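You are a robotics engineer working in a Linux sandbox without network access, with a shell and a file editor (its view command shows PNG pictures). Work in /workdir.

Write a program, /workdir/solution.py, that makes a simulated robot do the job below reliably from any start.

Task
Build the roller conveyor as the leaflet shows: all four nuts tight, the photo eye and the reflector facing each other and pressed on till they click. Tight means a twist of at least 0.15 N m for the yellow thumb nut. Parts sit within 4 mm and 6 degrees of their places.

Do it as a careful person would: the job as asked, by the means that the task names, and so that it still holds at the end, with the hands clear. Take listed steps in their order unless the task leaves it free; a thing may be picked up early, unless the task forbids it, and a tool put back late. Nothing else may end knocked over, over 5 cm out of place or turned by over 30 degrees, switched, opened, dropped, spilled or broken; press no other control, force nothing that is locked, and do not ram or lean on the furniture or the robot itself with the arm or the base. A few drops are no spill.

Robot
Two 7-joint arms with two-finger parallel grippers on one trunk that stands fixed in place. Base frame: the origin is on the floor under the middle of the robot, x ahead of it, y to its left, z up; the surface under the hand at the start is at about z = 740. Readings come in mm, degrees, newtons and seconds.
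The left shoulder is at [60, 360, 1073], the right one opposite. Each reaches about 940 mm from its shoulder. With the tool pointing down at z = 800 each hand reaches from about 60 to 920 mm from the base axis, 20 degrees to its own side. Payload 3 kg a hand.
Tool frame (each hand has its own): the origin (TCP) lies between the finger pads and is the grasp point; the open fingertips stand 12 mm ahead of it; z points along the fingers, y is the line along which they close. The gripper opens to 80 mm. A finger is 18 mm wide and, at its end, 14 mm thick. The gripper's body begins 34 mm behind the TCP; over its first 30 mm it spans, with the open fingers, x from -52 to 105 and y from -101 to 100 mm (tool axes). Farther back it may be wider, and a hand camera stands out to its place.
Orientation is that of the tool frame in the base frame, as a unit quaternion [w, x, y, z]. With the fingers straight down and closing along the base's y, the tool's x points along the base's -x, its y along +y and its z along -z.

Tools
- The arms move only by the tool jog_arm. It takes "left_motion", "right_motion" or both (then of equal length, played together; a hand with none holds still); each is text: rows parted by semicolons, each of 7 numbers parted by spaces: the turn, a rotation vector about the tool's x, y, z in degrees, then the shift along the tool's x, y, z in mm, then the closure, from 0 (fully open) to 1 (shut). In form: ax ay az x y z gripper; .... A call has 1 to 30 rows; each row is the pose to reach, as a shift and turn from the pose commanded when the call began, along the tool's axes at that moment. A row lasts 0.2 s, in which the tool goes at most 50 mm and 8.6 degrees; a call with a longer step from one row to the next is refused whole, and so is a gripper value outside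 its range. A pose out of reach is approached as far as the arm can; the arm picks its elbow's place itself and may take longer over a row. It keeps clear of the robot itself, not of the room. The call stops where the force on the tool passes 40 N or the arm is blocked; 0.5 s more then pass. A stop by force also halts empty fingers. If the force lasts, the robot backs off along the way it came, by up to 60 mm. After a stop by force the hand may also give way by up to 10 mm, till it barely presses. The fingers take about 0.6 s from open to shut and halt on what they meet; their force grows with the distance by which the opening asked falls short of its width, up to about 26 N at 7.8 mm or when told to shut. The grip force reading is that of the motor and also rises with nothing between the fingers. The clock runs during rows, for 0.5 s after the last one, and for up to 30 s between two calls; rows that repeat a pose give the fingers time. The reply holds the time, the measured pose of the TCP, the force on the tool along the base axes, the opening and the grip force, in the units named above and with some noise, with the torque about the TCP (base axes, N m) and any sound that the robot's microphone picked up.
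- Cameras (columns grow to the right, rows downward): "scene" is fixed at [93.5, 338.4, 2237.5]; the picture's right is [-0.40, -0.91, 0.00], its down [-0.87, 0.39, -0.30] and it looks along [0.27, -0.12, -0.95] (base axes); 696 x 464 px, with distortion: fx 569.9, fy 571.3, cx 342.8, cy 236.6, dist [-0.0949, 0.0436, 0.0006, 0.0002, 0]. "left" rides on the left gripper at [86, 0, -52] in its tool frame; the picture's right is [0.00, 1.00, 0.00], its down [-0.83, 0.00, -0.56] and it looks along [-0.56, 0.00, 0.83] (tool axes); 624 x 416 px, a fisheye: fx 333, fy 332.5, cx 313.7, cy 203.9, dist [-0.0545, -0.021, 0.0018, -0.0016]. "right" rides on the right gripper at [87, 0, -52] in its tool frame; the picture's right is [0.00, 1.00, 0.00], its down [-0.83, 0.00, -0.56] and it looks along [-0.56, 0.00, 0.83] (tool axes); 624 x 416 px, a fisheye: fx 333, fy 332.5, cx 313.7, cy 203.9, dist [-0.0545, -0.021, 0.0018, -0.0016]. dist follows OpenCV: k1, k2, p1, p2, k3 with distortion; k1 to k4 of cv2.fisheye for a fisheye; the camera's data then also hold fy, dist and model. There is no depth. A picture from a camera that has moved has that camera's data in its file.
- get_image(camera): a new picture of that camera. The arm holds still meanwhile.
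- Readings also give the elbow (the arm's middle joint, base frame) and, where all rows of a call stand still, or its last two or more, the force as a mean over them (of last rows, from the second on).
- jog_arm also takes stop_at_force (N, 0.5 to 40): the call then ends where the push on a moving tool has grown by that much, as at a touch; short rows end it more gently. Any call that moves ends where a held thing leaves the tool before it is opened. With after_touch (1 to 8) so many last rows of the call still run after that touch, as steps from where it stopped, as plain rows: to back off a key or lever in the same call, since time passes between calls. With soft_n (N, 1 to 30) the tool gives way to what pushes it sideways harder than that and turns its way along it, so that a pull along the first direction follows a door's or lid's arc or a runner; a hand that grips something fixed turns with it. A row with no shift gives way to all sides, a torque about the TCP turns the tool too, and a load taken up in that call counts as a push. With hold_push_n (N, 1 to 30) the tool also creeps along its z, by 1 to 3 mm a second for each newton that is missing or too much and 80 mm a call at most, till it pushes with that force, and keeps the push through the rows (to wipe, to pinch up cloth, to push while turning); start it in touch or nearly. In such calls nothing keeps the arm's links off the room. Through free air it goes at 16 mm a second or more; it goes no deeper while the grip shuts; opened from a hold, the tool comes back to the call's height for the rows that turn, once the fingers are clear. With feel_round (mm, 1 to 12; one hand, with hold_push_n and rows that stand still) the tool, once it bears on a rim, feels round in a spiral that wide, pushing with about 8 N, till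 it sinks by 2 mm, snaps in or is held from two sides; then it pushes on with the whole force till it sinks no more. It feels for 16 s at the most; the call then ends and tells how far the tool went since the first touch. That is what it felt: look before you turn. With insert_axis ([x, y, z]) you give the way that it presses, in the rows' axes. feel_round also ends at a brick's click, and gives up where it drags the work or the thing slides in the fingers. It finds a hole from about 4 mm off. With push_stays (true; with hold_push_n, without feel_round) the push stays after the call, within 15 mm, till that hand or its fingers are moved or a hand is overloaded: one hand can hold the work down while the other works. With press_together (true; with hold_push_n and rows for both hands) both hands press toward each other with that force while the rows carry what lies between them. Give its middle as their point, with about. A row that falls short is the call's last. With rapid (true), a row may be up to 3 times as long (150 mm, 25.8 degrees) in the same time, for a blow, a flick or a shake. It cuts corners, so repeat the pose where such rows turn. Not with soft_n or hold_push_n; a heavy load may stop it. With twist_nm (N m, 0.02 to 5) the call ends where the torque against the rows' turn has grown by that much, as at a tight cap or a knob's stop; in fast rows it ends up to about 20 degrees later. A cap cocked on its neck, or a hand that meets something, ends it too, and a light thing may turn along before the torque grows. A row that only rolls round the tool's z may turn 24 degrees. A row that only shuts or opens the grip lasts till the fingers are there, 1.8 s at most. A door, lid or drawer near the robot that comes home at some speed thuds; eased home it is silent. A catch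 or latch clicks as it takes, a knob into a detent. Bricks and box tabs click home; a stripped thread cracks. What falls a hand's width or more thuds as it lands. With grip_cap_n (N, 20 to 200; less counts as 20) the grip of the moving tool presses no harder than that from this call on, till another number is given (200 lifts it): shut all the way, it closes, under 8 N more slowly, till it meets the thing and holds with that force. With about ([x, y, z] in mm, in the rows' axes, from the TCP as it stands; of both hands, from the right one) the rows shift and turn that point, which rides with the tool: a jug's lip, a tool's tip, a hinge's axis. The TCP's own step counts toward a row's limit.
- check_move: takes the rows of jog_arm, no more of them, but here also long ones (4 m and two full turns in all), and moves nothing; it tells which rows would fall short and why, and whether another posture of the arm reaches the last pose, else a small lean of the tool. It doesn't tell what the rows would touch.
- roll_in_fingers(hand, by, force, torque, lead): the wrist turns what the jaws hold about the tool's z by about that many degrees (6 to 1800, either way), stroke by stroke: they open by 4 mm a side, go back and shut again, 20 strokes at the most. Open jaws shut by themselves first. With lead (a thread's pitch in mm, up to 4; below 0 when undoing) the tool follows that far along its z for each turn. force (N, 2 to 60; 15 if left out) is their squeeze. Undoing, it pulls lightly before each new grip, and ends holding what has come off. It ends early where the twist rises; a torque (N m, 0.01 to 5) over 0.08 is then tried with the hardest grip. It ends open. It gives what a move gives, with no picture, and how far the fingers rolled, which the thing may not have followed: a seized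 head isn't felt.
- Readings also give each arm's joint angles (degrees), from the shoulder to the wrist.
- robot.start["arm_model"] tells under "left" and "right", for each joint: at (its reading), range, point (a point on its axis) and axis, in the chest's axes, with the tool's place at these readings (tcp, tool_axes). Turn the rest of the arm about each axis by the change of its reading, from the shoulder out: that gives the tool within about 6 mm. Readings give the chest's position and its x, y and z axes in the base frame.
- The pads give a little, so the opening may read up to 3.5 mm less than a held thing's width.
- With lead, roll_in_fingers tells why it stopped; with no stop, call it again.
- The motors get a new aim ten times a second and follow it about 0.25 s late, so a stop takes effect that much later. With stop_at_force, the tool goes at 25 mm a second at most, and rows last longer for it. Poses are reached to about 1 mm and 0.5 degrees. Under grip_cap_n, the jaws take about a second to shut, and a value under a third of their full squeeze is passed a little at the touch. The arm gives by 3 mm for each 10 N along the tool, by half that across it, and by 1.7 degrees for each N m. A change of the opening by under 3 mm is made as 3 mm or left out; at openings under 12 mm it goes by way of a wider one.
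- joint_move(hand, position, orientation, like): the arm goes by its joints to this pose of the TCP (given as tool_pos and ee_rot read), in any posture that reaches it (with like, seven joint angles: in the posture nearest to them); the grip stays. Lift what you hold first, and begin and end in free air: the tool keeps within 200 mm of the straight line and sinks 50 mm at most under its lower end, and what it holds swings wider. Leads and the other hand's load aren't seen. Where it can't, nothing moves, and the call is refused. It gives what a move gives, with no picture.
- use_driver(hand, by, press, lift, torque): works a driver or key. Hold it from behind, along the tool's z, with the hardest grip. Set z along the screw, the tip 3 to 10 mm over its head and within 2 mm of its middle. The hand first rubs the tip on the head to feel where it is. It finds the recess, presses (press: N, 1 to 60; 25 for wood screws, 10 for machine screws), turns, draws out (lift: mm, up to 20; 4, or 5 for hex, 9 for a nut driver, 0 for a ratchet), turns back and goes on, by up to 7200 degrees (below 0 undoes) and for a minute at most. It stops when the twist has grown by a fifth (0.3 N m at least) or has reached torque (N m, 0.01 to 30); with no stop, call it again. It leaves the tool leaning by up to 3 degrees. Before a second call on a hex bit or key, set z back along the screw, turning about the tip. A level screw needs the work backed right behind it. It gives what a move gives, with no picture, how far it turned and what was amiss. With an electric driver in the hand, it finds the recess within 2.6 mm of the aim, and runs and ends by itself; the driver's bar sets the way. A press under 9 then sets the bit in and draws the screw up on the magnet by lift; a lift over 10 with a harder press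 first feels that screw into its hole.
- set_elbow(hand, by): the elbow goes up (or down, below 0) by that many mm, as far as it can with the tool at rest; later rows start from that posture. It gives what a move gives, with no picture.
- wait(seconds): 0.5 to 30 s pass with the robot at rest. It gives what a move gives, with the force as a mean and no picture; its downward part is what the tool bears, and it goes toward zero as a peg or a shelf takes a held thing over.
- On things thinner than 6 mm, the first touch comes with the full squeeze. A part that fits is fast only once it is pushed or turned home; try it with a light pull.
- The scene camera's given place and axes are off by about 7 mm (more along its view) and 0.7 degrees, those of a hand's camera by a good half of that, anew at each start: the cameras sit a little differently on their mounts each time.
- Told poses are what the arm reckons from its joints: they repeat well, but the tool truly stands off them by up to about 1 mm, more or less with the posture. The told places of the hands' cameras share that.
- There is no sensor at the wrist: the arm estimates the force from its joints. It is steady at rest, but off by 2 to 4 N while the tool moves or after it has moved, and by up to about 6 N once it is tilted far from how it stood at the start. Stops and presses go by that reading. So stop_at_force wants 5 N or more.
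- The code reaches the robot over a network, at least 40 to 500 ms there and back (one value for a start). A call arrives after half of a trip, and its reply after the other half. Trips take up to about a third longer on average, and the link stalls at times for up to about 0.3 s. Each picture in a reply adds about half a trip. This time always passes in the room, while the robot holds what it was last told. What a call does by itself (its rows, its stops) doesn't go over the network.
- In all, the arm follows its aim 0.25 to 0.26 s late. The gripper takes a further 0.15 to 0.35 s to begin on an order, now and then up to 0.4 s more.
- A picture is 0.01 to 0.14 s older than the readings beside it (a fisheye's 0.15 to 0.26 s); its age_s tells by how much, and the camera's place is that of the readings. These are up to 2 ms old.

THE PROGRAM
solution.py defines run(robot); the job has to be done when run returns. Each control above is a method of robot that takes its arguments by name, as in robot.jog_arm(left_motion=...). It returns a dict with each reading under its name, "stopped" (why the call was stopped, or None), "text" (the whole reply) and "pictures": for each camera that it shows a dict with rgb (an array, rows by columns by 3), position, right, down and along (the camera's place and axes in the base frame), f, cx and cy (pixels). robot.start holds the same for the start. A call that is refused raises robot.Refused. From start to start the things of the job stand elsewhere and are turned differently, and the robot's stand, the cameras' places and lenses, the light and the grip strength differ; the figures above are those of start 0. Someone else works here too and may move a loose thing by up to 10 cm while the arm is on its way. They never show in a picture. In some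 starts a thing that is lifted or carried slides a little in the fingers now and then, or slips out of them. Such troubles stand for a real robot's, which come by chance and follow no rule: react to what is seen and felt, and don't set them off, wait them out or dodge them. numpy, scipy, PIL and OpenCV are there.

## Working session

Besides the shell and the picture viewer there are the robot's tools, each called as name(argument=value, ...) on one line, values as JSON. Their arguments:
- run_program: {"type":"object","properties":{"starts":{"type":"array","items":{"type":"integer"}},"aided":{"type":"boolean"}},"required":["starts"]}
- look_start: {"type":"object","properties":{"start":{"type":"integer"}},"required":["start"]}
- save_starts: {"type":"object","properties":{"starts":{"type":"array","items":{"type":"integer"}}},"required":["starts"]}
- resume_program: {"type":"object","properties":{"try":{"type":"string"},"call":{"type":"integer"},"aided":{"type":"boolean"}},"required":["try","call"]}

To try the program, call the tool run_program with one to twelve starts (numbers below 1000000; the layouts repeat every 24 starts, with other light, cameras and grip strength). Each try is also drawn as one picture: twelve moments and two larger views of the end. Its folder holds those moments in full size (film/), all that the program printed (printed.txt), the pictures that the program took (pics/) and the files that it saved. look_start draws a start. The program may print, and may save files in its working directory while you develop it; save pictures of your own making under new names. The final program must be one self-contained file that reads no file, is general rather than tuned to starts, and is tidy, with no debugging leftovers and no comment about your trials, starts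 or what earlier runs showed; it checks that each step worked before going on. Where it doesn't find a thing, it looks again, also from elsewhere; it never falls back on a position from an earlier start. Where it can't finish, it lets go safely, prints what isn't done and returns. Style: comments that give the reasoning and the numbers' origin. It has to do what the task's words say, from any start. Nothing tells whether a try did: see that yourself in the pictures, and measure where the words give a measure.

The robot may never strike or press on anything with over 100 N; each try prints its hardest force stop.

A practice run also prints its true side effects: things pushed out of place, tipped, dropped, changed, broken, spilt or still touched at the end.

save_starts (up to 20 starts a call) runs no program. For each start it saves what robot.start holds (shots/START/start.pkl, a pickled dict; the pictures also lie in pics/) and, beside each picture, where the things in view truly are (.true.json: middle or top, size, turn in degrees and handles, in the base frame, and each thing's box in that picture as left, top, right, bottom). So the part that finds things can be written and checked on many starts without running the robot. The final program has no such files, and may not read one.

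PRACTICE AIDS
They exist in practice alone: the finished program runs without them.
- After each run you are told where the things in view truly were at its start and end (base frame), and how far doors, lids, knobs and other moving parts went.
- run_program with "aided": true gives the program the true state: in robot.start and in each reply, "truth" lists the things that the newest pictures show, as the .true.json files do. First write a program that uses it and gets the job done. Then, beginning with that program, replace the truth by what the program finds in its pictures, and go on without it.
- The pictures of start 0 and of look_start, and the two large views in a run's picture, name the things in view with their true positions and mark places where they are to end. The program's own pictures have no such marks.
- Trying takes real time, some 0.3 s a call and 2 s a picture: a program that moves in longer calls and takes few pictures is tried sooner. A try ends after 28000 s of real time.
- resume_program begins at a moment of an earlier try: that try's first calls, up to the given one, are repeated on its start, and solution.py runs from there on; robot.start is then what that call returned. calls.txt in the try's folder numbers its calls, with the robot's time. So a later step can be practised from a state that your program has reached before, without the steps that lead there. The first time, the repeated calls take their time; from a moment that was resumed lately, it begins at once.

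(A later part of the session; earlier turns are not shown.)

```bash
cd /workdir && cat src/80_builder.py
```

```text
class Builder:
    """Takes the parts to their seats in the leaflet's order, and checks each before the next."""

    def __init__(self, robot):
        self.site = Site()
        self.arms = [Arm(robot, side) for side in ("left", "right")]
        self.planner = Planner(self.site, self.arms)
        self.pilot = Pilot(self.site, self.arms)
        self.lookout = Lookout(self.site, self.arms, self.planner, self.pilot)

    def close_in(self, move, hand, opening):
        """Brings the hand over its pose at a thing, with two looks on the way. Returns that pose, corrected."""
        arm, thing, planned, views = move.arm, move.thing, move.thing.T, []
        self.pilot.travel(arm, shifted(hand, 110 * Z))
        arm.fingers(opening)
        for height, reach, wanted in ((110, 130, thing), (40, 45, None)):      # at 40 mm it lies in the hand's shade
            if views:
                arm.move(shifted(thing.T @ inv(planned) @ hand, height * Z))
            views.append(arm.look())
            self.lookout.refresh(views, hand[:3, 3], reach + thing.boxes().gap(hand[:3, 3]), wanted)
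            shift, turn = apart(thing.T @ inv(planned) @ hand, hand)
            if thing not in self.site.loose or shift > 10 or turn > 10:
                raise Setback(f"the {thing.kind.name} does not lie as it did")
        return thing.T @ inv(planned) @ hand

    @staticmethod
    def descend(arm, hand, room):
        """The last stretch down beside a thing: as exact as the room asks, and ended by a light touch."""
        arm.settle(shifted(hand, 25 * Z), np.clip(room / 3, 0.4, 1.0))
        if arm.lower(hand[2, 3], 8, 20) and arm.T[2, 3] > hand[2, 3] + 1.5:
            arm.move(shifted(arm.aim, 30 * Z))
            raise Setback(f"the {arm.side} fingers met something on their way down")

    def widest(self, thing, hand, width, least, most):
        """The opening that leaves the fingers as much room to the part as to its neighbours, and that room."""
        obstacles, openings = self.site.obstacles(thing), np.arange(width + least, min(width + most, 80) + 1, 1.0)
        rooms = [min(hand_boxes(o).clearance(hand[None], obstacles, 12.0)[0], (o - width) / 2) for o in openings]
        return openings[np.argmax(rooms)], max(rooms)

    def pick(self, move):
        arm, thing = move.arm, move.thing
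        grip = inv(move.take) @ thing.T
        opening, _ = self.widest(thing, move.take, move.width, 4, 22)
        hand = self.close_in(move, move.take, opening)
        better, room = self.widest(thing, hand, move.width, 4, 22)
        if room < 0.7:
            raise Setback(f"there is no room for the fingers at the {thing.kind.name}")
        if abs(better - opening) >= 3:          # the gripper makes no smaller steps
            arm.fingers(better)
        self.descend(arm, hand, room)
        arm.fingers(0)
        if not -3 < arm.width - move.width < 2:
            width = arm.width
            arm.fingers(max(better, width + 4))
            raise Setback(f"the fingers closed to {width} mm and not on the {thing.kind.name}")
        arm.load, arm.grip = thing, shifted(grip, (inv(arm.T) @ thing.T - grip)[:3, 3] * (1, 0, 1))

    def carry(self, arm, hand):
        arm.move(shifted(arm.aim, 20 * Z), 50)      # slowly while it is among its neighbours
        self.pilot.travel(arm, hand)

    def release(self, arm):
        """Opens the fingers as far as there is room, and draws them off along their pads."""
        opening, _ = self.widest(arm.load, arm.T, arm.width + 1, 2.5, 12)
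        arm.load = None
        arm.fingers(opening)
        across = arm.aim[:3, 1]
        arm.move(shifted(arm.aim, 15 * unit(Z - across[2] * across)), 40)
        arm.move(shifted(arm.aim, 45 * Z))

    def put_down(self, arm, target):
        """Sets the load on the bench by touch, and looks how it has come to lie."""
        thing = arm.load
        self.carry(arm, shifted(target @ inv(arm.grip), 45 * Z))
        seen = self.lookout.sight_load(arm, arm.look())
        hand = target @ inv(arm.grip)
        arm.move(shifted(hand, 40 * Z), 50)
        arm.lower(hand[2, 3] - 2, 6)
        if seen and arm.T[2, 3] > hand[2, 3] + 5 and thing.misses < 6:
            arm.move(shifted(arm.aim, 30 * Z))
            raise Setback(f"something lies where the {thing.kind.name} was to go")
        thing.T = settled(thing.kind, target)
        self.release(arm)
        self.lookout.refresh([arm.look()], target[:3, 3], 10)

    def hand_over(self, giver, held, hand):
        """Holds the load out at one pose for the other hand to take at the other, and to set upright on the bench."""
        taker, = (arm for arm in self.arms if arm is not giver)
        width = giver.load.kind.widths[0]
        self.carry(giver, held)
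        back = pose((0, 0, -170))       # from this far the hands have room to turn
        self.pilot.fly(taker, hand @ back)
        taker.fingers(width + 14)
        try:
            taker.move(hand @ pose((0, 0, -30)))
            taker.move(hand, stop_at_force=10)
            taker.fingers(0)
            if abs(taker.width - width) > 3:
                taker.fingers(width + 14)
                raise Setback(f"the other hand has not got the {giver.load.kind.name}")
            taker.load, taker.grip, giver.load = giver.load, inv(taker.T) @ giver.T @ giver.grip, None
            giver.fingers(giver.width + 12)
        finally:
            empty = giver if taker.load else taker
            empty.move(empty.aim @ back)
        self.pilot.park(giver)
        self.put_down(taker, self.planner.resting_place(taker))

    def push(self, move):
        """Slides a thing along the bench with the shut fingers."""
        arm, thing = move.arm, move.thing
        start = self.close_in(move, move.start, 0)
        stroke = start[:3, :3] @ move.start[:3, :3].T @ move.stroke
        path = np.array([shifted(start, share * stroke) for share in np.linspace(0, 1, 9)])
        room = hand_boxes(0).clearance(path, self.site.obstacles(thing), 3.0).min()
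        if room < 0.3:
            raise Setback(f"there is no room to push the {thing.kind.name}")
        self.descend(arm, start, room)
        stopped = arm.glide(shifted(arm.aim, stroke), 20, stop_at_force=10)
        way = unit(stroke)
        thing.T = shifted(thing.T, max((arm.T - start)[:3, 3] @ way - 3, 0) * way)
        arm.move(shifted(arm.aim, -2 * way + 2 * Z), 20)
        arm.move(shifted(arm.aim, 90 * Z))
        self.lookout.refresh([arm.look()], thing.T[:3, 3], 90)
        if stopped:
            raise Setback(f"the {thing.kind.name} does not slide freely")

    def mount(self, arm, target, seat):
        """Gets the held part into its seat and checks it there."""
        site, thing = self.site, arm.load
        hand = target @ inv(arm.grip)
        # A part that was left in or on its seat needs only to be pressed or screwed home.
        if apart(arm.T, shifted(hand, 3 * Z))[0] > 7 or not self.engage(arm, hand):
            self.offer(arm, target)
        tight = thing.kind is not NUT or self.tighten(arm)
        thing.T = site.plate @ seat
        site.loose.remove(thing)
        site.mounted.append(thing)
        self.release(arm)
        if not tight:
            raise GivenUp("a nut does not get tight")
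        self.lookout.check_seat(thing, [arm.look()])

    def offer(self, arm, target):
        """Carries the held part over its seat and lowers it in, with frame and part sighted in one picture."""
        kind, plate = arm.load.kind, self.site.plate
        place = inv(plate) @ target
        self.carry(arm, shifted(target @ inv(arm.grip), (kind.rise + 45) * Z))
        # The picture leaves most doubt along the hand's x, which is near its line of sight.
        for aside in ((0, 0), (0, 0), (1, 0), (-1, 0), (0, 0.8), (0, -0.8), (2, 0), (-2, 0)):
            view = arm.look()
            plate = self.lookout.sight_frame(view, plate)
            if not self.lookout.sight_load(arm, view):
                raise Setback(f"the {kind.name} is not in the fingers as it should be")
            hand = plate @ place @ inv(arm.grip)
            hand = shifted(hand, level_frame(hand)[:3, :2] @ aside)
            arm.settle(shifted(hand, kind.rise * Z), 0.35)
            if self.engage(arm, hand):
                return
            arm.move(shifted(arm.aim, kind.rise * Z), 30)
            arm.move(shifted(hand, (kind.rise + 45) * Z))
        raise Setback(f"the {kind.name} does not go into its seat")

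    @staticmethod
    def engage(arm, hand):
        """Goes down till the part bears. Tells whether it is deep enough, has clicked or has caught its thread."""
        kind = arm.load.kind
        arm.lower(hand[2, 3] - kind.push / 3, kind.push, 10)        # the arm gives 3 mm for 10 N
        if kind in SENSORS and 4 < arm.T[2, 3] - hand[2, 3] < 11:   # on the top of its post, 8 mm over the seat
            arm.feel_in(kind.push + 5)
        if kind is NUT and arm.T[2, 3] < hand[2, 3] + 12:           # a nut meets its stud 6.5 mm over the rail
            arm.glide(arm.turned(90), 200, hold_push_n=4)
            arm.resync()
            return arm.is_held_fast()
        if kind not in SENSORS:
            return arm.T[2, 3] < hand[2, 3] + 2.5
        for force in (20, 26):
            if "snap" not in arm.heard and arm.T[2, 3] < hand[2, 3] + 5:
                arm.lower(arm.aim[2, 3] - force / 3, force, 8)
        return "snap" in arm.heard

    @staticmethod
    def tighten(arm):
        """Runs the nut down its six turns, 900 degrees to a call, and wrings it till it takes more than the task asks."""
        for call in range(8):
            stopped = arm.roll(1800 if call < 2 else 400)
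            if arm.width < 5:
                return False
            # The roll's own stop goes by a noisy reading and may leave less than the 0.15 N m.
            if (stopped or call >= 2) and arm.wring() > 0.18:
                return True
        return False

    def recover(self):
        """After a setback: puts down what a hand still holds, and finds anew the things that were concerned."""
        site = self.site
        for arm in self.arms:
            if arm.load and arm.width < 5:
                arm.load.T, arm.load = arm.T, None
            if arm.load:
                with self.attempt(arm.load):
                    self.put_down(arm, self.planner.resting_place(arm))
        while site.doubts:
            thing, spot = site.doubts.pop()
            if thing in site.loose:
                site.strike_off(thing)
            self.lookout.review(spot)
        self.lookout.search()

    @contextmanager
    def attempt(self, thing):
        """Notes a setback against the thing and the place where it was."""
        spot = thing.T[:3, 3]
        try:
            yield
        except Setback:
            thing.misses += 1
            self.site.doubts = [(thing, spot)]
            raise

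    def perform(self, move, seat=None):
        with self.attempt(move.thing):
            if isinstance(move, Push):
                return self.push(move)
            self.pick(move)
            if isinstance(move, Handover):
                self.hand_over(move.arm, *move.hands)
            elif seat is None:
                self.put_down(move.arm, move.target)
            else:
                self.mount(move.arm, move.target, seat)

    def fill(self, kind, seat, seats):
        """Gets a part of this kind into the seat, one of the seats of a step, whatever has to be moved first."""
        site, planner, precautions, searches = self.site, self.planner, 4 * (seat is seats[0]), 3
        for _ in range(24):
            try:
                self.recover()
                seated = site.occupant(seat)
                if seated:          # the setback came after the part was let go
                    return self.lookout.check_seat(seated, [])
                things = [thing for thing in site.loose if thing.kind is kind]
                if not things and not searches:
                    raise GivenUp(f"no {kind.name} is to be seen")
                if not things:
                    searches -= 1
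                    self.lookout.take_stock(60)
                    continue
                move, mounts = precautions and planner.precaution(kind, seats), False
                precautions = precautions - 1 if move else 0
                if not move:
                    move, mounts = planner.next_move(things, seat)
                move = move or planner.make_room(things)
                if not move:
                    raise GivenUp(f"no {kind.name} can be reached")
                self.perform(move, seat if mounts else None)
                if mounts:
                    return
            except Setback as setback:
                print("Trying again:", setback)
        raise GivenUp(f"the {kind.name} could not be mounted")

    def build(self):
        persist(self.lookout.take_bearings)
        persist(self.lookout.take_stock)
        if any(self.site.missing().values()):       # an overlooked thing could be knocked long before it is needed
            persist(lambda: self.lookout.take_stock(60))
        for task in self.site.empty_seats():
            self.fill(*task)

    def stand_down(self):
        """Puts down what a hand still holds, if need be just where it is, and takes both hands away."""
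        for arm in self.arms:
            with suppress(GivenUp):
                persist(lambda: arm.load and self.put_down(arm, self.planner.resting_place(arm)))
            if arm.load:
                with suppress(Setback):
                    arm.lower(BENCH, 6)
                    self.release(arm)
        with suppress(GivenUp):
            persist(lambda: self.pilot.park(*self.arms))


def persist(step):
    """Tries a step up to three times."""
    for _ in range(3):
        try:
            return step()
        except Setback as setback:
            reason = str(setback)
            print("Trying again:", reason)
    raise GivenUp(reason)


def run(robot):
    builder = Builder(robot)
    try:
        builder.build()
        print("The conveyor is built.")
    except GivenUp as reason:
        done = Counter(thing.kind for thing in builder.site.mounted)
        left = [f"{kind.count - done[kind]} x {kind.name}" for kind in PARTS if done[kind] < kind.count]
        print(f"Not finished: {reason}. Not mounted:", ", ".join(left) or "nothing")
    finally:
        builder.stand_down()
```

```bash
cd /workdir && cat src/00_about.py src/10_geometry.py src/15_sizes.py src/20_camera.py src/25_solids.py src/40_plate.py
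```

```text
"""Builds the roller conveyor as its leaflet shows.

How it goes about it:
1. It finds the frame by the hole grid of its plate. The grid also serves as a gauge for the two hand
   cameras, which sit a little differently on their mounts each time.
2. It reads from the leaflet which slots take the blue rollers and which post takes the reflector.
3. It goes over the bench and fits a model of each part to the pictures.
4. It mounts the parts in the leaflet's order: blue rollers, grey rollers, guide rails, thumb nuts,
   end stop, reflector, photo eye. A part that is hemmed in or lies the wrong way is first pushed
   free, set aside or turned. Each part is looked at anew before it is gripped, sighted in the
   fingers over its seat, and checked there by sight, and by its twist or click.
5. After any surprise it puts down what it holds, looks again and plans anew.

Lengths are in mm, angles in degrees, forces in N. A pose is a 4 x 4 matrix, in the base frame
unless said otherwise.
"""
from collections import Counter, namedtuple
from contextlib import contextmanager, suppress
from functools import cache, cached_property
from itertools import islice, product

import numpy as np
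import cv2
from scipy import ndimage
from scipy.optimize import least_squares
from scipy.spatial.transform import Rotation

X, Y, Z = np.eye(3)
CORNERS = np.array(list(product((-1, 1), repeat=3)))


def rot(axis, degrees):
    return Rotation.from_rotvec(np.asarray(axis, float) * np.radians(degrees)).as_matrix()


def turn_vector(R):
    return np.degrees(Rotation.from_matrix(R).as_rotvec())


def pose(p=(0, 0, 0), R=None):
    T = np.eye(4)
    T[:3, 3] = p
    if R is not None:
        T[:3, :3] = R
    return T


def nudge(v):
    """The pose of a shift v[:3] (mm) with a rotation vector v[3:] (degrees)."""
    return pose(v[:3], rot(v[3:6], 1))


def inv(T):
    return pose(-T[:3, :3].T @ T[:3, 3], T[:3, :3].T)


def apply(T, points):
    return np.asarray(points, float) @ T[:3, :3].T + T[:3, 3]


def shifted(T, d):
    return pose(T[:3, 3] + d, T[:3, :3])


def raised(T, level):
    return shifted(T, max(level - T[2, 3], 0) * Z)


def apart(A, B):
    """How far two poses lie apart, in mm and in degrees."""
    return norm(A[:3, 3] - B[:3, 3]), norm(turn_vector(A[:3, :3] @ B[:3, :3].T))


def heading(v):
    return np.degrees(np.arctan2(v[1], v[0]))


def wrap(degrees, period=360):
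    return (degrees + period / 2) % period - period / 2


def norm(v):
    return np.linalg.norm(v, axis=-1)


def hand_down(yaw=0.0, pitch=0.0):
    """Fingers down with the camera looking toward `yaw`; `pitch` swings the fingers that way too."""
    return rot(Z, yaw) @ rot(Y, -pitch) @ np.diag([-1.0, 1.0, -1.0])


def lean(T):
    """How many degrees the fingers of a hand pose (or of many) are off straight down."""
    return np.degrees(np.arccos(np.clip(-T[..., 2, 2], -1, 1)))


def level_frame(T):
    """Upright axes at a thing, with x along whichever of its own axes lies flattest."""
    return pose(T[:3, 3], rot(Z, heading(T[:3, 0] if abs(T[2, 0]) < 0.8 else T[:3, 2])))


def unit(v):
    return v / np.maximum(norm(v), 1e-9)[..., None]
BENCH = 740.0           # height of the bench top, as the task gives it

# The frame, measured from close pictures. Its origin is the middle of the plate's hole grid,
# x runs across the conveyor (away from the robot), y along it (to the left), z up.
PITCH = 12.7                                    # the plate has 15 x 28 square holes at half an inch
HOLE_X, HOLE_Y = (np.arange(15) - 7) * PITCH, (np.arange(28) - 13.5) * PITCH
PLATE_LEVEL = 11.3                              # of the holes above the bench; things lie on the plate at 13
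BAR_X, BAR_TOP, AXLE = 52.0, 58.7, 50.7         # the two side bars, 12 thick, and the rollers' height
SLOT_Y = 150.0 - 38.0 * np.arange(8)            # roller slots, from the left
STOP_Y, STOP_SEAT = -150.0, 36.6                # the end stop's slot, and its underside when seated
STUD_Y, STUD_TOP = (131.0, -97.0), 81.2
POST_X, POST_Y, POST_SEAT, POST_TOP = 85.0, -40.0, 64.7, 73.0
LEAFLET_LEAN = 28.3                             # degrees back from upright
class View:
    """A picture with its lens; T carries the camera's axes (right, down, along) into the base frame."""

    def __init__(self, picture):
        self.rgb = np.ascontiguousarray(picture["rgb"][..., :3])
        u, _, vt = np.linalg.svd(np.array([picture[k] for k in ("right", "down", "along")], float).T)
        self.told = pose(picture["position"], u @ vt)
        self.T = self.told.copy()
        self.focal = np.array([picture["f"], picture.get("fy", picture["f"])], float)
        self.centre = np.array([picture["cx"], picture["cy"]], float)
        self.dist = np.array(picture["dist"], float)
        self.size = np.array(self.rgb.shape[1::-1])
        self.tool, self.opening = np.eye(4), 80.0       # the hand's pose and opening tell what it hides
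        self.neutral = None

    @cached_property
    def tint(self):
        """How much each pixel looks like each colour; kept as bytes, since a search holds many pictures."""
        return [np.rint(255 * image).astype(np.uint8) for image in tints(self.rgb, self.neutral)]

    @cached_property
    def smooth(self):
        return cv2.GaussianBlur(self.rgb.astype(np.float32), (0, 0), 0.6)

    @property
    def eye(self):
        return self.T[:3, 3]

    def project(self, points, T=None):
        T = self.T if T is None else T
        q = (np.asarray(points, float) - T[:3, 3]) @ T[:3, :3]
        r = np.maximum(np.hypot(q[..., 0], q[..., 1]), 1e-9)
        angle = np.arctan2(r, q[..., 2])
        inside = np.minimum(angle, 1.2)             # the lens polynomial folds back farther out
        scale = (angle + inside ** 3 * np.polyval(self.dist[::-1], inside ** 2)) / r
        return q[..., :2] * scale[..., None] * self.focal + self.centre

    def inside(self, uv, margin=3):
        """Within the picture and within the lens's bright circle, which ends at about 0.98 rad."""
        return ((uv >= margin) & (uv <= self.size - 1 - margin)).all(-1) & (norm((uv - self.centre) / self.focal) < 0.93)

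    def sees(self, points, screens=None):
        """Whether each point is in the picture, and behind neither the hand nor one of the boxes `screens`."""
        seen = self.inside(self.project(points))
        screens = hand_screens(self.opening).moved(self.tool) + (screens or Boxes())
        seen[seen] = ~screens.hide(self.eye, points[seen])
        return seen

    @staticmethod
    def sample(image, uv):
        flat = uv.astype(np.float32).reshape(-1, uv.shape[-2], 2)
        out = cv2.remap(image, flat[..., 0], flat[..., 1], cv2.INTER_LINEAR, borderMode=cv2.BORDER_CONSTANT)
        return out.reshape(uv.shape[:-1] + image.shape[2:])

    def shows(self, colour, uv):
        """How much the picture looks like the colour at each of these places, from 0 to 1."""
        return self.sample(self.tint[colour], uv) / np.float32(255)


def sheet(T, xs, ys):
    """The points (x, y, 0) of the frame T as a raster: rows go with x, columns with y."""
    return T[:3, 3] + np.asarray(xs)[:, None, None] * T[:3, 0] + np.asarray(ys)[None, :, None] * T[:3, 1]


ANY, BENCH_BLUE, BLUE, PLAIN, GREY, WHITE, BLACK, YELLOW, RED, ORANGE, WOOD = range(11)
COLOURLESS = (PLAIN, GREY, WHITE, BLACK)


def shades(rgb):
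    """Log red over green, log blue over green and log green: the first two don't change with the light."""
    r, g, b = np.log(cv2.GaussianBlur(rgb.astype(np.float32), (0, 0), 0.7) + 1).transpose(2, 0, 1)
    return np.stack([r - g, b - g, g], -1)


def camera_shade(views, plate):
    """How one camera renders things: its colour cast by the plate's bare metal, its brightness by the bench."""
    metal = sheet(plate, HOLE_X[1:] - PITCH / 2, HOLE_Y[1:] - PITCH / 2)
    ground = sheet(shifted(plate, -PLATE_LEVEL * Z), np.arange(-240, 90, 6.0), np.r_[-480:-200:6.0, 200:480:6.0])
    metal, ground = (np.median(np.vstack([v.sample(shades(v.rgb), v.project(points))[v.sees(points)] for v in views]), 0)
                     for points in (metal, ground))
    return np.array([metal[0] + 0.05, metal[1], ground[2]], np.float32)     # the metal is a little less red than white


def tints(rgb, neutral):
    """For each pixel, how much it looks like each of the colours above, from 0 to 1.

    The bounds lie midway between the colours that the parts show. The bench, 0.19 less red and
    0.18 bluer than white, is the measure of lightness in each picture."""
    shade = shades(rgb) - neutral
    on_bench = (np.abs(shade[..., :2] - (-0.19, 0.18)) < 0.07).all(-1) & (shade[..., 2] > -1.2)
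    light = shade[..., 2] - (np.median(shade[on_bench, 2]) if on_bench.sum() > 3000 else 0)
    redness = shade[..., 0]
    warmth = redness - shade[..., 1]
    hue = redness / np.maximum(warmth, 0.2)

    def above(value, bound, blur):
        return np.clip(0.5 + (value - bound) / blur, 0, 1)

    plain = above(warmth, -0.18, 0.16) * above(-warmth, -0.3, 0.2)
    warm = above(warmth, 0.45, 0.3)
    amber = above(hue, 0.25, 0.1) * above(-hue, -0.68, 0.15)
    return [0 * light, above(-warmth, 0.18, 0.16) * above(warmth, -0.68, 0.25), above(-warmth, 0.68, 0.25), plain,
            plain * above(light, -0.55, 0.3) * above(-light, -0.68, 0.2), plain * above(light, 0.35, 0.3),
            plain * above(-light, 0.1, 0.4), warm * above(-hue, -0.25, 0.1), warm * above(hue, 0.68, 0.15),
            amber * above(redness, 0.41, 0.12), amber * above(warmth, 0.3, 0.2) * above(-redness, -0.52, 0.12)]
class Boxes:
    """A set of boxes, each a pose and three half sizes: what a hand may hit and what hides things."""

    def __init__(self, items=()):
        self.items = list(items)

    def __add__(self, other):
        return Boxes(self.items + other.items)

    @cached_property
    def arrays(self):
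        return np.array([B for B, _ in self.items]).reshape(-1, 4, 4), np.array([h for _, h in self.items]).reshape(-1, 3)

    def moved(self, T):
        return Boxes((T @ B, half) for B, half in self.items)

    def near(self, point, reach):
        B, half = self.arrays
        outside = np.abs(np.einsum("kj,kji->ki", point - B[:, :3, 3], B[:, :3, :3])) - half
        return Boxes(item for item, d in zip(self.items, norm(np.maximum(outside, 0))) if d < reach)

    def gap(self, points):
        """The distance from each point to the nearest box, below zero inside one."""
        nearest = np.full(points.shape[:-1], 1e3, np.float32)
        for B, half in self.items:
            d = np.abs((points - B[:3, 3]) @ B[:3, :3]) - half
            nearest = np.minimum(nearest, norm(np.maximum(d, 0)) + np.minimum(d.max(-1), 0))
        return nearest

    def clearance(self, poses, obstacles, enough=20.0):
        """How far these boxes keep from the obstacles at each of the poses, by separating axes."""
        least = np.full(len(poses), enough)
        if not len(poses):
            return least
        A, mine = self.arrays
        A = poses[:, None] @ A
        middle = A[..., :3, 3].mean((0, 1))
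        for B, half in obstacles.near(middle, (norm(A[..., :3, 3] - middle) + norm(mine)).max() + enough).items:
            t = (A[..., :3, 3] - B[:3, 3]) @ B[:3, :3]
            n, m = np.nonzero(norm(np.maximum(np.abs(t) - half, 0)) - norm(mine) < least[:, None])
            R = A[n, m, :3, :3].transpose(0, 2, 1) @ B[:3, :3]
            axes = np.concatenate([np.broadcast_to(np.eye(3), R.shape), R] + [np.cross(e, R) for e in (X, Y, Z)], 1)
            apart = (np.abs(axes @ t[n, m, :, None]) - np.abs(axes @ R.transpose(0, 2, 1)) @ mine[m, :, None])[..., 0]
            apart = (apart - np.abs(axes) @ half - 1e-3) / (norm(axes) + 1e-6)
            np.minimum.at(least, n, apart.max(1))
        return least

    def hide(self, eye, points, grow=0.0):
        """Whether the line of sight to each point passes through a box."""
        rays = (points - eye).reshape(-1, 3)
        directions, hidden = unit(rays), np.zeros(len(rays), bool)
        for B, half in self.items:
            middle, radius = B[:3, 3] - eye, norm(half + grow)
            toward = np.flatnonzero(directions @ middle > np.sqrt(norm(middle) ** 2 - radius ** 2)
                                    if norm(middle) > radius else ~hidden)
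            if len(toward):
                start, step = -middle @ B[:3, :3], rays[toward] @ B[:3, :3] + 1e-9
                a, b = (-half - grow - start) / step, (half + grow - start) / step
                enter, leave = np.minimum(a, b).max(-1), np.maximum(a, b).min(-1)
                hidden[toward] |= (enter < leave) & (leave > 0) & (enter < 1)
        return hidden.reshape(points.shape[:-1])


def box(xs, ys, zs):
    spans = np.array([xs, ys, zs], float)
    return pose(spans.mean(1)), np.abs(spans[:, 1] - spans[:, 0]) / 2


def frame_boxes():
    items = [box((-95.5, 95.5), (-178, 178), (-PLATE_LEVEL, 0.5))]
    for s in (-1, 1):
        items.append(box((46 * s, 58 * s), (-166, 166), (28.7, BAR_TOP)))
        items.append(box((79 * s, 91 * s), (POST_Y - 8, POST_Y + 8), (0, POST_TOP)))
        items += [box((49 * s, 55 * s), (y - 3, y + 3), (BAR_TOP, STUD_TOP)) for y in STUD_Y]
        items += [box((47 * s, 57 * s), (y - 5, y + 5), (0, 28.7)) for y in (-152, 0, 152)]
    return Boxes(items)


def leaflet_boxes(T):
    """The sheet, and behind it the prop that it leans on."""
    prop = Boxes([box((20, 195), (-211, 211), (0, 35)), box((110, 195), (-211, 211), (0, 205))])
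    return Boxes([box((0, 3), (-211, 211), (0, 297))]).moved(T) + prop.moved(T @ pose(R=rot(Y, -LEAFLET_LEAN)))


def hand_boxes(opening):
    """The hand in its tool frame, measured by touch. The pads are exact; the rest carries 2 mm of margin."""
    items = [box((-21, 21), (-103, 103), (-60, -32.5)), box((-26.5, 26.5), (-103, 103), (-107, -56)),
             box((-54, -20), (-19, 19), (-100, -42.5)), box((-48, 48), (-48, 48), (-215, -95)),
             box((20, 85), (-11, 11), (-100, -69)),                                             # the camera's bracket
             (pose((93, 0, -66), rot(Y, -34)), np.array([14.5, 17, 14.5]))]                     # and its housing
    for s in (-1, 1):
        y = opening / 2
        items += [box((-9, 9), (s * y, s * (y + 14)), (-7, 12)),
                  box((-11, 11), (s * y, s * (y + 18)), (-13, -7)),
                  box((-11, 11), (s * y, s * (y + 27)), (-34, -13))]
    return Boxes(items)


def hand_screens(opening):
    """The fingers and the hand's body as its own camera sees them, a little enlarged."""
    items = [box((-25, 25), (-105, 105), (-110, -32))]
    for s in (-1, 1):
        y = opening / 2
        items += [box((-10.5, 10.5), (s * (y - 0.5), s * (y + 16)), (-9, 13.5)),
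                  box((-12, 12), (s * (y + 4), s * (y + 23)), (-20, -7)),
                  box((-12, 12), (s * (y - 2), s * (y + 30)), (-34, -20))]
    return Boxes(items)
def darkness(grey, size):
    """How much darker than its surroundings each spot narrower than `size` pixels is, from 0 to 1."""
    around = cv2.morphologyEx(grey, cv2.MORPH_CLOSE, np.ones((size, size), np.uint8))
    return np.clip(1 - grey / np.maximum(around, 25), 0, 1)


def holes_shown(view, plate, spots):
    """Whether a hole shows at each of these spots of the plate: darker than the sheet on all four sides."""
    middle, *beside = (view.sample(view.rgb, view.project(spots + plate[:3, :2] @ d)).mean(-1)
                       for d in ((0, 0), (6, 0), (-6, 0), (0, 6), (0, -6)))
    return middle < 0.8 * np.min(beside, 0)


def backdrop(view, plate, points, screens):
    """How far grey at these points speaks for a loose thing, since the frame behind them is grey too.

    Not at all where a hole of the plate shows through, and by half where the screens stand behind."""
    spots = sheet(plate, (np.arange(41) - 20) * PITCH, (np.arange(54) - 26.5) * PITCH)
    table = np.where(screens.hide(view.eye, spots + 2 * Z), 0.5, 1)
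    table[13:-13, 13:-13] *= ~holes_shown(view, plate, spots[13:-13, 13:-13])
    eye, rays = apply(inv(plate), view.eye), (points - view.eye) @ plate[:3, :3]
    cells = np.rint((eye - rays * eye[2] / rays[..., 2:])[..., :2] / PITCH + (20, 26.5)).astype(int)
    return np.pad(table, 1, constant_values=1)[cells[..., 0].clip(-1, 41) + 1, cells[..., 1].clip(-1, 54) + 1]


def holes_through(boxes, views, plate):
    """The share of the plate's holes that show although these boxes would hide them."""
    holes = sheet(plate, HOLE_X, HOLE_Y)
    shown = np.concatenate([holes_shown(view, plate, holes)[boxes.hide(view.eye, holes + 2 * Z, -2.5) & view.sees(holes)]
                            for view in views])
    return shown.sum() / (len(shown) + 5)


def find_plate(view):
    """The plate's pose by sliding its hole pattern over a top view, and the share of holes that fit."""
    xs, ys = np.arange(-330.0, 330), np.arange(-480.0, 480)
    grey = view.rgb.astype(np.float32).mean(2)

    def holes_on(frame):
        uv = view.project(sheet(frame, xs, ys))
        return (np.minimum(darkness(view.sample(grey, uv), 9), 0.4) * view.inside(uv)).astype(np.float32)

    # The grid's spectrum gives its turn and its apparent pitch, and so the plate's distance.
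    frame = pose((630, 0, BENCH + PLATE_LEVEL))
    spectrum = np.abs(np.fft.fft2(holes_on(frame), (2048, 2048)))
    yaw, scale = np.meshgrid(np.arange(-40, 40, 0.1), np.arange(0.9, 1.1, 0.002))
    wave = 2048 / (PITCH * scale) * np.exp(1j * np.radians(yaw))
    power = np.prod([ndimage.map_coordinates(spectrum, [w.real, w.imag], order=1, mode="grid-wrap")
                     for w in (wave, wave * 1j)], 0)
    k = power.argmax()
    level = view.eye[2] + (frame[2, 3] - view.eye[2]) / scale.flat[k]
    frame = pose((630, 0, level), rot(Z, yaw.flat[k]))
    pattern = np.zeros((221, 385), np.float32)
    for x in HOLE_X:
        pattern[int(round(110 + x)), np.round(192 + HOLE_Y).astype(int)] = 1
    # A hole is darker than the sheet half a pitch beside it; shadows and edges cancel out this way.
    pattern = cv2.GaussianBlur(pattern - np.roll(pattern, (6, 6), (0, 1)), (0, 0), 1.0)
    score = cv2.matchTemplate(holes_on(frame), pattern, cv2.TM_CCORR)
    i, j = np.unravel_index(score.argmax(), score.shape)
    plate = register(view, frame @ pose((xs[i + 110], ys[j + 192], 0)))[0]
    if plate is None:
        return None, 0.0
    # The grid repeats, so the match may be whole holes off. The right shift is the one in which
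    # holes show just where the bars would not hide them.
    spots = sheet(plate, (np.arange(23) - 11) * PITCH, (np.arange(36) - 17.5) * PITCH)
    hole = (holes_shown(view, plate, spots) * 2.0 - 1) * view.inside(view.project(spots))
    choices = []
    for i in range(9):
        for j in range(9):
            T = plate @ pose(((i - 4) * PITCH, (j - 4) * PITCH, 0))
            seen = ~frame_boxes().moved(T).hide(view.eye, spots[i:i + 15, j:j + 28] + 2 * Z)
            choices.append(((hole[i:i + 15, j:j + 28] * seen).sum() / 420, T))
    score, plate = max(choices, key=lambda c: c[0])
    return plate, score


def register(view, plate):
    """Where the plate is in this view, to about 0.1 mm, given its pose within a third of a pitch.

    Returns the pose and the number of holes it rests on, or (None, 0)."""
    cell = 25
    steps = (np.arange(cell) - cell // 2) * PITCH / cell
    xs, ys = (HOLE_X[:, None] + steps).ravel(), (HOLE_Y[:, None] + steps).ravel()
    holes = sheet(np.eye(4), HOLE_X, HOLE_Y).reshape(-1, 3)
    grey = view.rgb.astype(np.float32).mean(2)
    u, v = np.meshgrid(steps, steps, indexing="ij")
    border = np.maximum(np.abs(u), np.abs(v)) > 4.6

    def cells(image):
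        return image.reshape(15, cell, 28, cell).transpose(0, 2, 1, 3).reshape(-1, cell, cell)

    change = np.zeros(6)
    for attempt in range(4):
        T = plate @ nudge(change)
        uv = view.project(sheet(T, xs, ys))
        top = view.sample(grey, uv)
        seen = cells(view.inside(uv)).all((1, 2))
        if seen.sum() < 20:
            return None, 0
        if attempt == 0:
            mean = cells(darkness(top, 17))[seen].mean(0)
            change[:2] = [np.angle((mean * np.exp(2j * np.pi * w / PITCH)).sum()) * PITCH / (2 * np.pi) for w in (u, v)]
            continue
        patch = cells(top)
        bright = np.maximum(np.median(patch[:, border], 1), 20)[:, None, None]
        dark = 1 - patch / bright
        weight = np.clip(dark - 0.2, 0, 0.4) * ~border
        total = weight.sum((1, 2)) + 1e-6
        du, dv = (weight * u).sum((1, 2)) / total, (weight * v).sum((1, 2)) / total
        area = total / 0.4 * (PITCH / cell) ** 2
        # Only whole holes on a clean piece of sheet count: a half hidden one would seem displaced.
        good = seen & (area > 9) & (area < 34) & (np.percentile(np.abs(dark[:, border]), 96, 1) < 0.22)
        if good.sum() < 14:
            return None, 0
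        found = view.project(apply(T, holes + np.c_[du, dv, 0 * du]))[good]

        def error(c):
            # The weak pull toward the given pose only matters where few holes are seen.
            return np.r_[(view.project(apply(plate @ nudge(c), holes[good])) - found).ravel(), c[:3] / 15, c[3:] / 1.5]

        fit = least_squares(error, change, loss="cauchy", f_scale=0.4)
        change = fit.x
        count = int((norm(fit.fun[:-6].reshape(-1, 2)) < 0.6).sum())
    return (plate @ nudge(change), count) if count >= 14 else (None, 0)


def fit_mount(sightings):
    """The plate's pose and the camera's error on its mount, from (camera pose, plate as it seemed) pairs.

    The scales are the scatter of single sightings and, for the mount, what the task says of it."""
    def plate(x):
        return pose(x[:3], rot(Z, x[3]))

    def error(x):
        misses = [inv(plate(x)) @ T @ nudge(x[4:]) @ inv(T) @ seen for T, seen in sightings]
        misses = [np.r_[M[:3, 3] / 0.3, turn_vector(M[:3, :3]) / 0.1] for M in misses]
        return np.r_[np.ravel(misses), (x[2] - BENCH - PLATE_LEVEL) / 2, x[4:] / [3, 3, 7, 0.3, 0.3, 0.3]]

    first = sightings[0][1]
    x = least_squares(error, np.r_[first[:3, 3], heading(first[:3, 0]), np.zeros(6)], loss="soft_l1").x
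    return plate(x), nudge(x[4:])
```

```bash
cd /workdir && cat dev/g1.py dev/g2.py dev/lib.py dev/sub.py; cat src/35_arm.py
```

```text
exec(open('dev/lib.py').read())
def load(s):
    R=Run(f'037_start{s}'); B=R.builder(10**6); site=B.site
    n0=int(re.search(r'\[(\d+) \d+s\] VIEWS',open(R.d+'/log.txt').read())[1])
    V=[R.view(k) for k in R.meta if k>n0]
    tr={}
    for r in R.replies[n0:]:
        t=r[2].get('truth') if isinstance(r[2],dict) else None
        for x in (t or []):
            if 'roller' in x['name']: tr[tuple(np.round(np.array(x['centre'])/6))]=x
    known=[t for t in site.loose+site.mounted if t.kind in ROLLERS]
    out=[]
    for x in tr.values():
        c=np.array(x['centre'])
        if all(norm(c-t.T[:3,3])>6 for t in known) and all(norm(c-o[1])>5 for o in out) and site.frame.gap(c)<60: out.append((KINDS[x['name']],c,x))
    return B,V,out
if __name__=='__main__' and len(sys.argv)>1 and sys.argv[1]=='show':
    ims=[]
    for s in range(10):
        B,V,out=load(s)
        print(s,len(V),[t.kind.name for t in B.site.lost],[(k.name[:4],apply(inv(B.site.plate),c).round(1)) for k,c,x in out])
        if s==0: print(out[0][2])
        if s in (1,3,6,7): ims+=[label(V[i].rgb[::-1,::-1].copy(),s) for i in (1,5,8)]
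    save('q.png',tiles(ims,3),0.8)
exec(open('dev/g1.py').read().split("if __name__")[0])
ims=[]
for s in map(int,sys.argv[1:]):
    B,V,out=load(s); site=B.site; screens=site.frame+site.tall+all_boxes(site.mounted)
    for level in (24,46,64,78):
        ch=Chart(V,site.plate,BENCH+level,(-130,130),(-210,210),screens)
        im=np.repeat(((ch.shows(GREY)+1)*127)[...,None],3,2).astype(np.uint8)
        taken=all_boxes(t for t in site.loose if t.kind is not TRAY)+all_boxes(t for t in site.mounted if t.kind is GREY_ROLLER)
        im=cv2.resize(im,None,fx=2,fy=2)
        for i,p in enumerate([p for p in likely_spots(ch,GREY_ROLLER,taken) if site.has_room(GREY_ROLLER,shifted(p,-5*Z))][:5]):
            a,b=[(apply(inv(site.plate)@p,(d,0,0))[:2]+(130,210))[::-1].astype(int) for d in (-43,43)]
            cv2.line(im,a,b,[(255,0,0),(255,160,0),(255,255,0),(0,255,0),(0,160,255)][i],2)
        for k,c,x in out:
            if k is GREY_ROLLER: cv2.circle(im,(apply(inv(site.plate),c)[:2]+(130,210))[::-1].astype(int),4,(255,0,255),-1)
        ims.append(label(im[::-1,::-1].copy(),f'{s} {level}'))
save('q.png',tiles(ims,4),0.9)
import glob,json,pickle,time,sys,re
for f in sorted(glob.glob('/workdir/src/[0-9]*.py')): exec(compile(open(f).read(),f,'exec'))
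np.set_printoptions(suppress=True,precision=2,linewidth=170)
def picture(path):
    path=path[:-4] if path.endswith('.png') else path
    d=json.load(open(path+'.json')); d['rgb']=cv2.imread(path+'.png')[...,::-1].copy(); return d
def save(name,rgb,k=1):
    if rgb.dtype!=np.uint8: rgb=np.clip(rgb,0,255).astype(np.uint8)
    if k!=1: rgb=cv2.resize(rgb,None,fx=k,fy=k,interpolation=cv2.INTER_CUBIC)
    cv2.imwrite('/workdir/view/'+name,rgb[...,::-1] if rgb.ndim==3 else rgb)
def tiles(ims,cols):
    ims=list(ims); h=max(i.shape[0] for i in ims); w=max(i.shape[1] for i in ims)
    ims=[np.pad(i,((0,h-i.shape[0]),(0,w-i.shape[1]))+((0,0),)*(i.ndim-2)) for i in ims]
    while len(ims)%cols: ims.append(np.zeros_like(ims[0]))
    return np.vstack([np.hstack(ims[i:i+cols]) for i in range(0,len(ims),cols)])
def label(im,s):
    im=np.ascontiguousarray(im); cv2.putText(im,str(s),(4,16),0,0.55,(255,255,0),2); return im
def six(T): return np.r_[T[:3,3],turn_vector(T[:3,:3])]
def start_truth(s):
    out=[]
    for c in ('scene','left','right'):
        for t in json.load(open(f'/workdir/shots/{s}/pics/000_{c}.true.json'))['things']:
            if not any(o['name']==t['name'] and o['centre']==t['centre'] for o in out): out.append(t)
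    return out
def start(s): return pickle.load(open(f'/workdir/shots/{s}/start.pkl','rb'))
def tool_of(o,side):
    w,x,y,z=o[side+'_ee_rot']; return pose(o[side+'_tool_pos'],Rotation.from_quat([x,y,z,w]).as_matrix())
def survey(s):
    f=glob.glob(f'/workdir/runs/00[89]_start{s}/survey.pkl')
    if not f: return None
    out=[]; st=start(s)
    for side,o in pickle.load(open(f[0],'rb')):
        v=View(o['pictures'][side]); v.side=side
        v.mount=inv(tool_of(st,side))@View(st['pictures'][side]).told
        v.tool=v.told@inv(v.mount)
        out.append(v)
    return out
def world(s):
    C=pickle.load(open('/workdir/dev/calib.pkl','rb')).get(s)
    if C is None: return None,None
    V=survey(s)
    for v in V:
        E,b=C[v.side]; v.T=shifted(v.told@E,b); v.tool=shifted(v.tool,b)
    for side,ks in (('left',(0,1)),('right',(8,9))):
        b=bench_shade([V[k] for k in ks],C['plate'])
        for v in V:
            if v.side==side: v.bench=b
    return V,C['plate']
DEBUG=False
def draw(v,shape,T,r=40,screens=None,size=300,gamma=.7):
    uv=v.project(T[:3,3]); d=norm(v.eye-T[:3,3]); k=size/2/(333*r/d)
    M=np.array([[-k,0,size/2+k*uv[0]],[0,-k,size/2+k*uv[1]]])
    im=cv2.warpAffine(v.rgb,M,(size,size),flags=cv2.INTER_CUBIC); im=(255*(im/255)**gamma).astype(np.uint8)
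    if shape is None: return im
    p,n,c=shape.outline(v,T,screens)
    for q,cc in zip(v.project(apply(T,p))@M[:,:2].T+M[:,2],c): cv2.circle(im,(int(q[0]*4),int(q[1]*4)),4,(0,255,0) if cc else (255,0,255),-1,shift=2)
    return im
KINDS={k.name:k for k in PARTS+(TRAY,)}; KINDS.update(rail=RAIL,nut=NUT)
def shot(path,s=0,state=None):
    side='left' if 'left' in path.split('/')[-1] else 'right'
    st=start(s); v=View(picture(path)); m=inv(tool_of(st,side))@View(st['pictures'][side]).told
    C=pickle.load(open(state or '/workdir/dev/state0.pkl','rb')); mount,b=C[side]
    v.tool=shifted(v.told@inv(m),b); v.T=v.tool@mount; v.bench=shot.bench[side]; return v
def records(path):
    out=[]
    with open(path,'rb') as f:
        while True:
            try: out.append(pickle.load(f))
            except EOFError: return out
def rundir(r): return glob.glob(f'/workdir/runs/{r}' if '_' in str(r) else f'/workdir/runs/*_start{r}')[-1] if '_' in str(r) else sorted(glob.glob(f'/workdir/runs/*_start{r}'))[-1]
class Run:
    def __init__(s,r):
        s.d=rundir(r); s.replies=records(s.d+'/replies.pkl'); s.meta={m['n']:m for m in records(s.d+'/views.pkl')}; s.snaps=records(s.d+'/snaps.pkl')
        s.start=s.replies[0][2]; s.Refused=KeyError
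        if glob.glob(s.d+'/origin.txt'):
            o=Run(open(s.d+'/origin.txt').read()); s.start=o.start; n0=min([x['n'] for x in s.snaps]+[n-2 for n in s.meta]); s.replies=[None]*n0+s.replies
        else:
            for c in s.start['pictures']: s.start['pictures'][c]=picture(f'{s.d}/pics/000_{c}')
        s.files=sorted(glob.glob(s.d+'/pics/*.png'),key=lambda f:int(f.split('/')[-1].split('_')[0]))
        s.neutral={}
        if any('bench' in m for m in s.meta.values()):
            f=s.d+'/neutral.pkl'
            if not glob.glob(f): pickle.dump({side:camera_shade([s.view(n) for n,m in s.meta.items() if m['side']==side and m['bench'] is None][-5:],s.snaps[0]['site']['plate']) for side in ('left','right')},open(f,'wb'))
            s.neutral=pickle.load(open(f,'rb'))
            for m in s.meta.values(): m['neutral']=None if m['bench'] is None else s.neutral[m['side']]
    def view(s,n):
        m=s.meta[n]; v=View(picture(s.files[list(s.meta).index(n)-len(s.meta)])); vars(v).update(m); return v
    def builder(s,n):
        S=[x for x in s.snaps if x['n']<=n][-1]; B=Builder(s); site=B.site
        for k,v in S['site'].items(): setattr(site,k,Boxes(v) if k in ('frame','tall','walls') else v)
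        def th(d): t=Thing(KINDS[d['kind']],d['T']); vars(t).update({k:v for k,v in d.items() if k!='kind'}); return t
        site.loose=[th(d) for d in S['loose']]; site.mounted=[th(d) for d in S['mounted']]; site.lost=[th(d) for d in S['lost'] if isinstance(d,dict)]; site.doubts=[]
        for a,d in zip(B.arms,S['arms']): vars(a).update(d); a.neutral=s.neutral.get(a.side,a.neutral); a.load=None if d['load'] is None else site.loose[d['load']]
        B.n=S['n']; return B
    def truth(s,n): return s.replies[n][2].get('truth')
def sub(path,old,new,count=1):
    path=path if '/' in path else '/workdir/src/'+[f for f in __import__('os').listdir('/workdir/src') if f.startswith(path)][0]
    s=open(path).read(); assert old in s,(path,old); open(path,'w').write(s.replace(old,new,count))
class Setback(Exception):
    """A step did not go as planned; a fresh look and another try may mend it."""


class GivenUp(Exception):
    """A step cannot be done, so the later ones must not be begun."""


class Arm:
    """One arm with its hand and camera. Poses are in the base frame, less this arm's own bias."""

    def __init__(self, robot, side):
        start = robot.start
        self.robot, self.side = robot, side
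        self.kin = Kinematics(start["arm_model"][side], pose(start["chest position"], np.array(start["chest axes"]).T))
        self.bias = np.zeros(3)
        self.closure = 0.0
        self.neutral = None             # how this hand's camera renders a plain grey
        self.load = self.grip = None    # the thing in the fingers, and its pose in the tool frame
        self.read(start)
        self.aim = self.T.copy()        # the commanded pose, from which the robot counts its rows
        self.told_mount = inv(self.T) @ View(start["pictures"][side]).told
        self.mount = self.told_mount.copy()

    def read(self, reply):
        w, x, y, z = reply[self.side + "_ee_rot"]
        self.T = pose(np.add(reply[self.side + "_tool_pos"], self.bias), Rotation.from_quat([x, y, z, w]).as_matrix())
        self.q = np.array(reply[self.side + "_joint angles"], float)
        self.force = np.array(reply[self.side + "_ft_force"], float)
        self.width = float(reply[self.side + "_width"])
        self.heard = " ".join(line for line in reply["text"].split("\n") if line.startswith("heard"))
        self.reply = reply
        return reply["stopped"]

    def play(self, rows, **options):
        text = "; ".join(" ".join(f"{v:.3f}" for v in row) for row in rows)
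        try:
            return self.read(self.robot.jog_arm(**{self.side + "_motion": text}, **options))
        except self.robot.Refused as refusal:
            raise Setback(f"a move of the {self.side} arm was refused: {refusal}") from refusal

    def stand(self, **options):
        self.play([np.r_[np.zeros(6), self.closure]] * 2, **options)

    def glide(self, T, speed=100.0, **options):
        """A straight move at `speed` mm/s, where a degree counts as 4 mm; returns why it stopped, if it did."""
        while True:
            step = inv(self.aim) @ T
            whole = np.r_[turn_vector(step[:3, :3]), step[:3, 3]]
            n = int(max(norm(whole[3:]), 4 * norm(whole[:3])) / (0.2 * speed)) + 1
            rows = [np.r_[whole * k / n, self.closure] for k in range(1, min(n, 30) + 1)]
            stopped = self.play(rows, **options)
            self.aim = self.aim @ nudge(np.r_[rows[-1][3:6], rows[-1][:3]])
            if stopped:
                self.resync()
            if stopped or n <= 30:
                return stopped

    def resync(self):
        """After a call that ended where it chose, the robot counts its rows from about where it stands."""
        turned = norm(turn_vector(self.T[:3, :3] @ self.aim[:3, :3].T)) > 1
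        self.aim = pose(self.T[:3, 3], (self.T if turned else self.aim)[:3, :3])

    def move(self, T, speed=100.0, **options):
        # After a stop by force the robot may count from a pose some mm off its own, which one more go mends.
        for _ in range(2):
            stopped = self.glide(T, speed, **options)
            if stopped:
                raise Setback(f"the {self.side} arm was stopped: {stopped}")
            if apart(self.T, T)[0] < 6:
                return
            self.resync()
        raise Setback(f"the {self.side} arm does not get to its pose")

    def settle(self, T, tolerance):
        """Goes to T so that the fingers or their load stand within the tolerance, as seen from above.

        Each move ends off by some tenths of a mm, mostly by chance: so it corrects by a part and goes anew."""
        points = apply(self.grip, self.load.kind.corners) if self.load else 10 * CORNERS
        offset = np.zeros(6)
        for attempt in range(8):
            guard = {"stop_at_force": 12} if self.load and not attempt else {}      # a seat may be taken already
            self.move(pose(T[:3, 3] + offset[:3] + attempt % 2 * Z, rot(offset[3:], 1) @ T[:3, :3]), 50, **guard)
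            if norm((apply(T, points) - apply(self.T, points))[:, :2]).max() < tolerance + 0.04 * attempt:
                break
            offset = 0.6 * (offset + np.r_[(T - self.T)[:3, 3], turn_vector(T[:3, :3] @ self.T[:3, :3].T)])

    def lower(self, level, force, speed=15.0):
        """Straight down to the height `level`, or till it bears with the force; returns why it stopped, if it did."""
        return self.glide(shifted(self.aim, (level - self.aim[2, 3]) * Z), speed, stop_at_force=force)

    def feel_in(self, force):
        """From a rim that the load bears on: feels round for the hole, and presses down into it."""
        self.stand(hold_push_n=force, feel_round=3, insert_axis=(-self.aim[2, :3]).tolist())
        self.resync()

    def turned(self, degrees):
        return self.aim @ pose(R=rot(Z, degrees))

    def roll(self, degrees):
        """Runs a nut down its thread (M6, so a pitch of 1 mm), stroke by stroke. It ends with the fingers open."""
        stopped = self.read(self.robot.roll_in_fingers(hand=self.side, by=degrees, force=15, torque=0.25, lead=1.0))
        self.resync()
        self.closure = 1 - self.width / 80
        return stopped

    def wring(self):
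        """Grips a nut hard and turns on till the pads slip. Returns the twist that the nut has taken, in N m.

        Under load the reading scatters by 0.1 N m and fades within seconds. So it is taken after each of
        several short steps, and against that after a like step with open fingers."""
        opening, twists = self.width, []
        self.move(self.turned(-30))
        for step in range(7):
            self.move(self.turned(7), 40)
            twists.append(self.reply[self.side + "_moment"][2])
            if step == 0:
                self.fingers(0)
        self.fingers(opening)
        return np.mean(twists[2:]) - twists[0]

    def is_held_fast(self):
        """A light pull: whether the load keeps the hand from rising."""
        level = self.T[2, 3]
        self.glide(shifted(self.aim, 5 * Z), 8, stop_at_force=10)
        fast = self.T[2, 3] < level + 1.5
        self.move(shifted(self.aim, (level - self.aim[2, 3]) * Z * fast), 20)
        return fast

    def swing(self, T, q):
        """Through free air by the joints, into the posture q."""
        x, y, z, w = Rotation.from_matrix(T[:3, :3]).as_quat()
        try:
            stopped = self.read(self.robot.joint_move(hand=self.side, position=(T[:3, 3] - self.bias).tolist(),
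                                                      orientation=[w, x, y, z], like=np.asarray(q).tolist()))
        except self.robot.Refused:
            return self.move(T, 150)
        self.aim = T.copy()
        if stopped:
            self.resync()
            raise Setback(f"the {self.side} arm was stopped: {stopped}")

    def fingers(self, opening):
        self.closure = 1 - opening / 80
        self.stand()

    def look(self):
        self.read(self.robot.wait(seconds=0.5))     # a picture is up to 0.26 s old, and has to show the hand at rest
        view = View(self.robot.get_image(camera=self.side)["pictures"][self.side])
        view.tool = shifted(view.told @ inv(self.told_mount), self.bias)
        view.T = view.tool @ self.mount
        view.opening, view.neutral = self.width, self.neutral
        return view

    def body(self):
        """The hand with what it holds, in the tool frame."""
        return hand_boxes(self.width) + (self.load.kind.shape.boxes.moved(self.grip) if self.load else Boxes())
```

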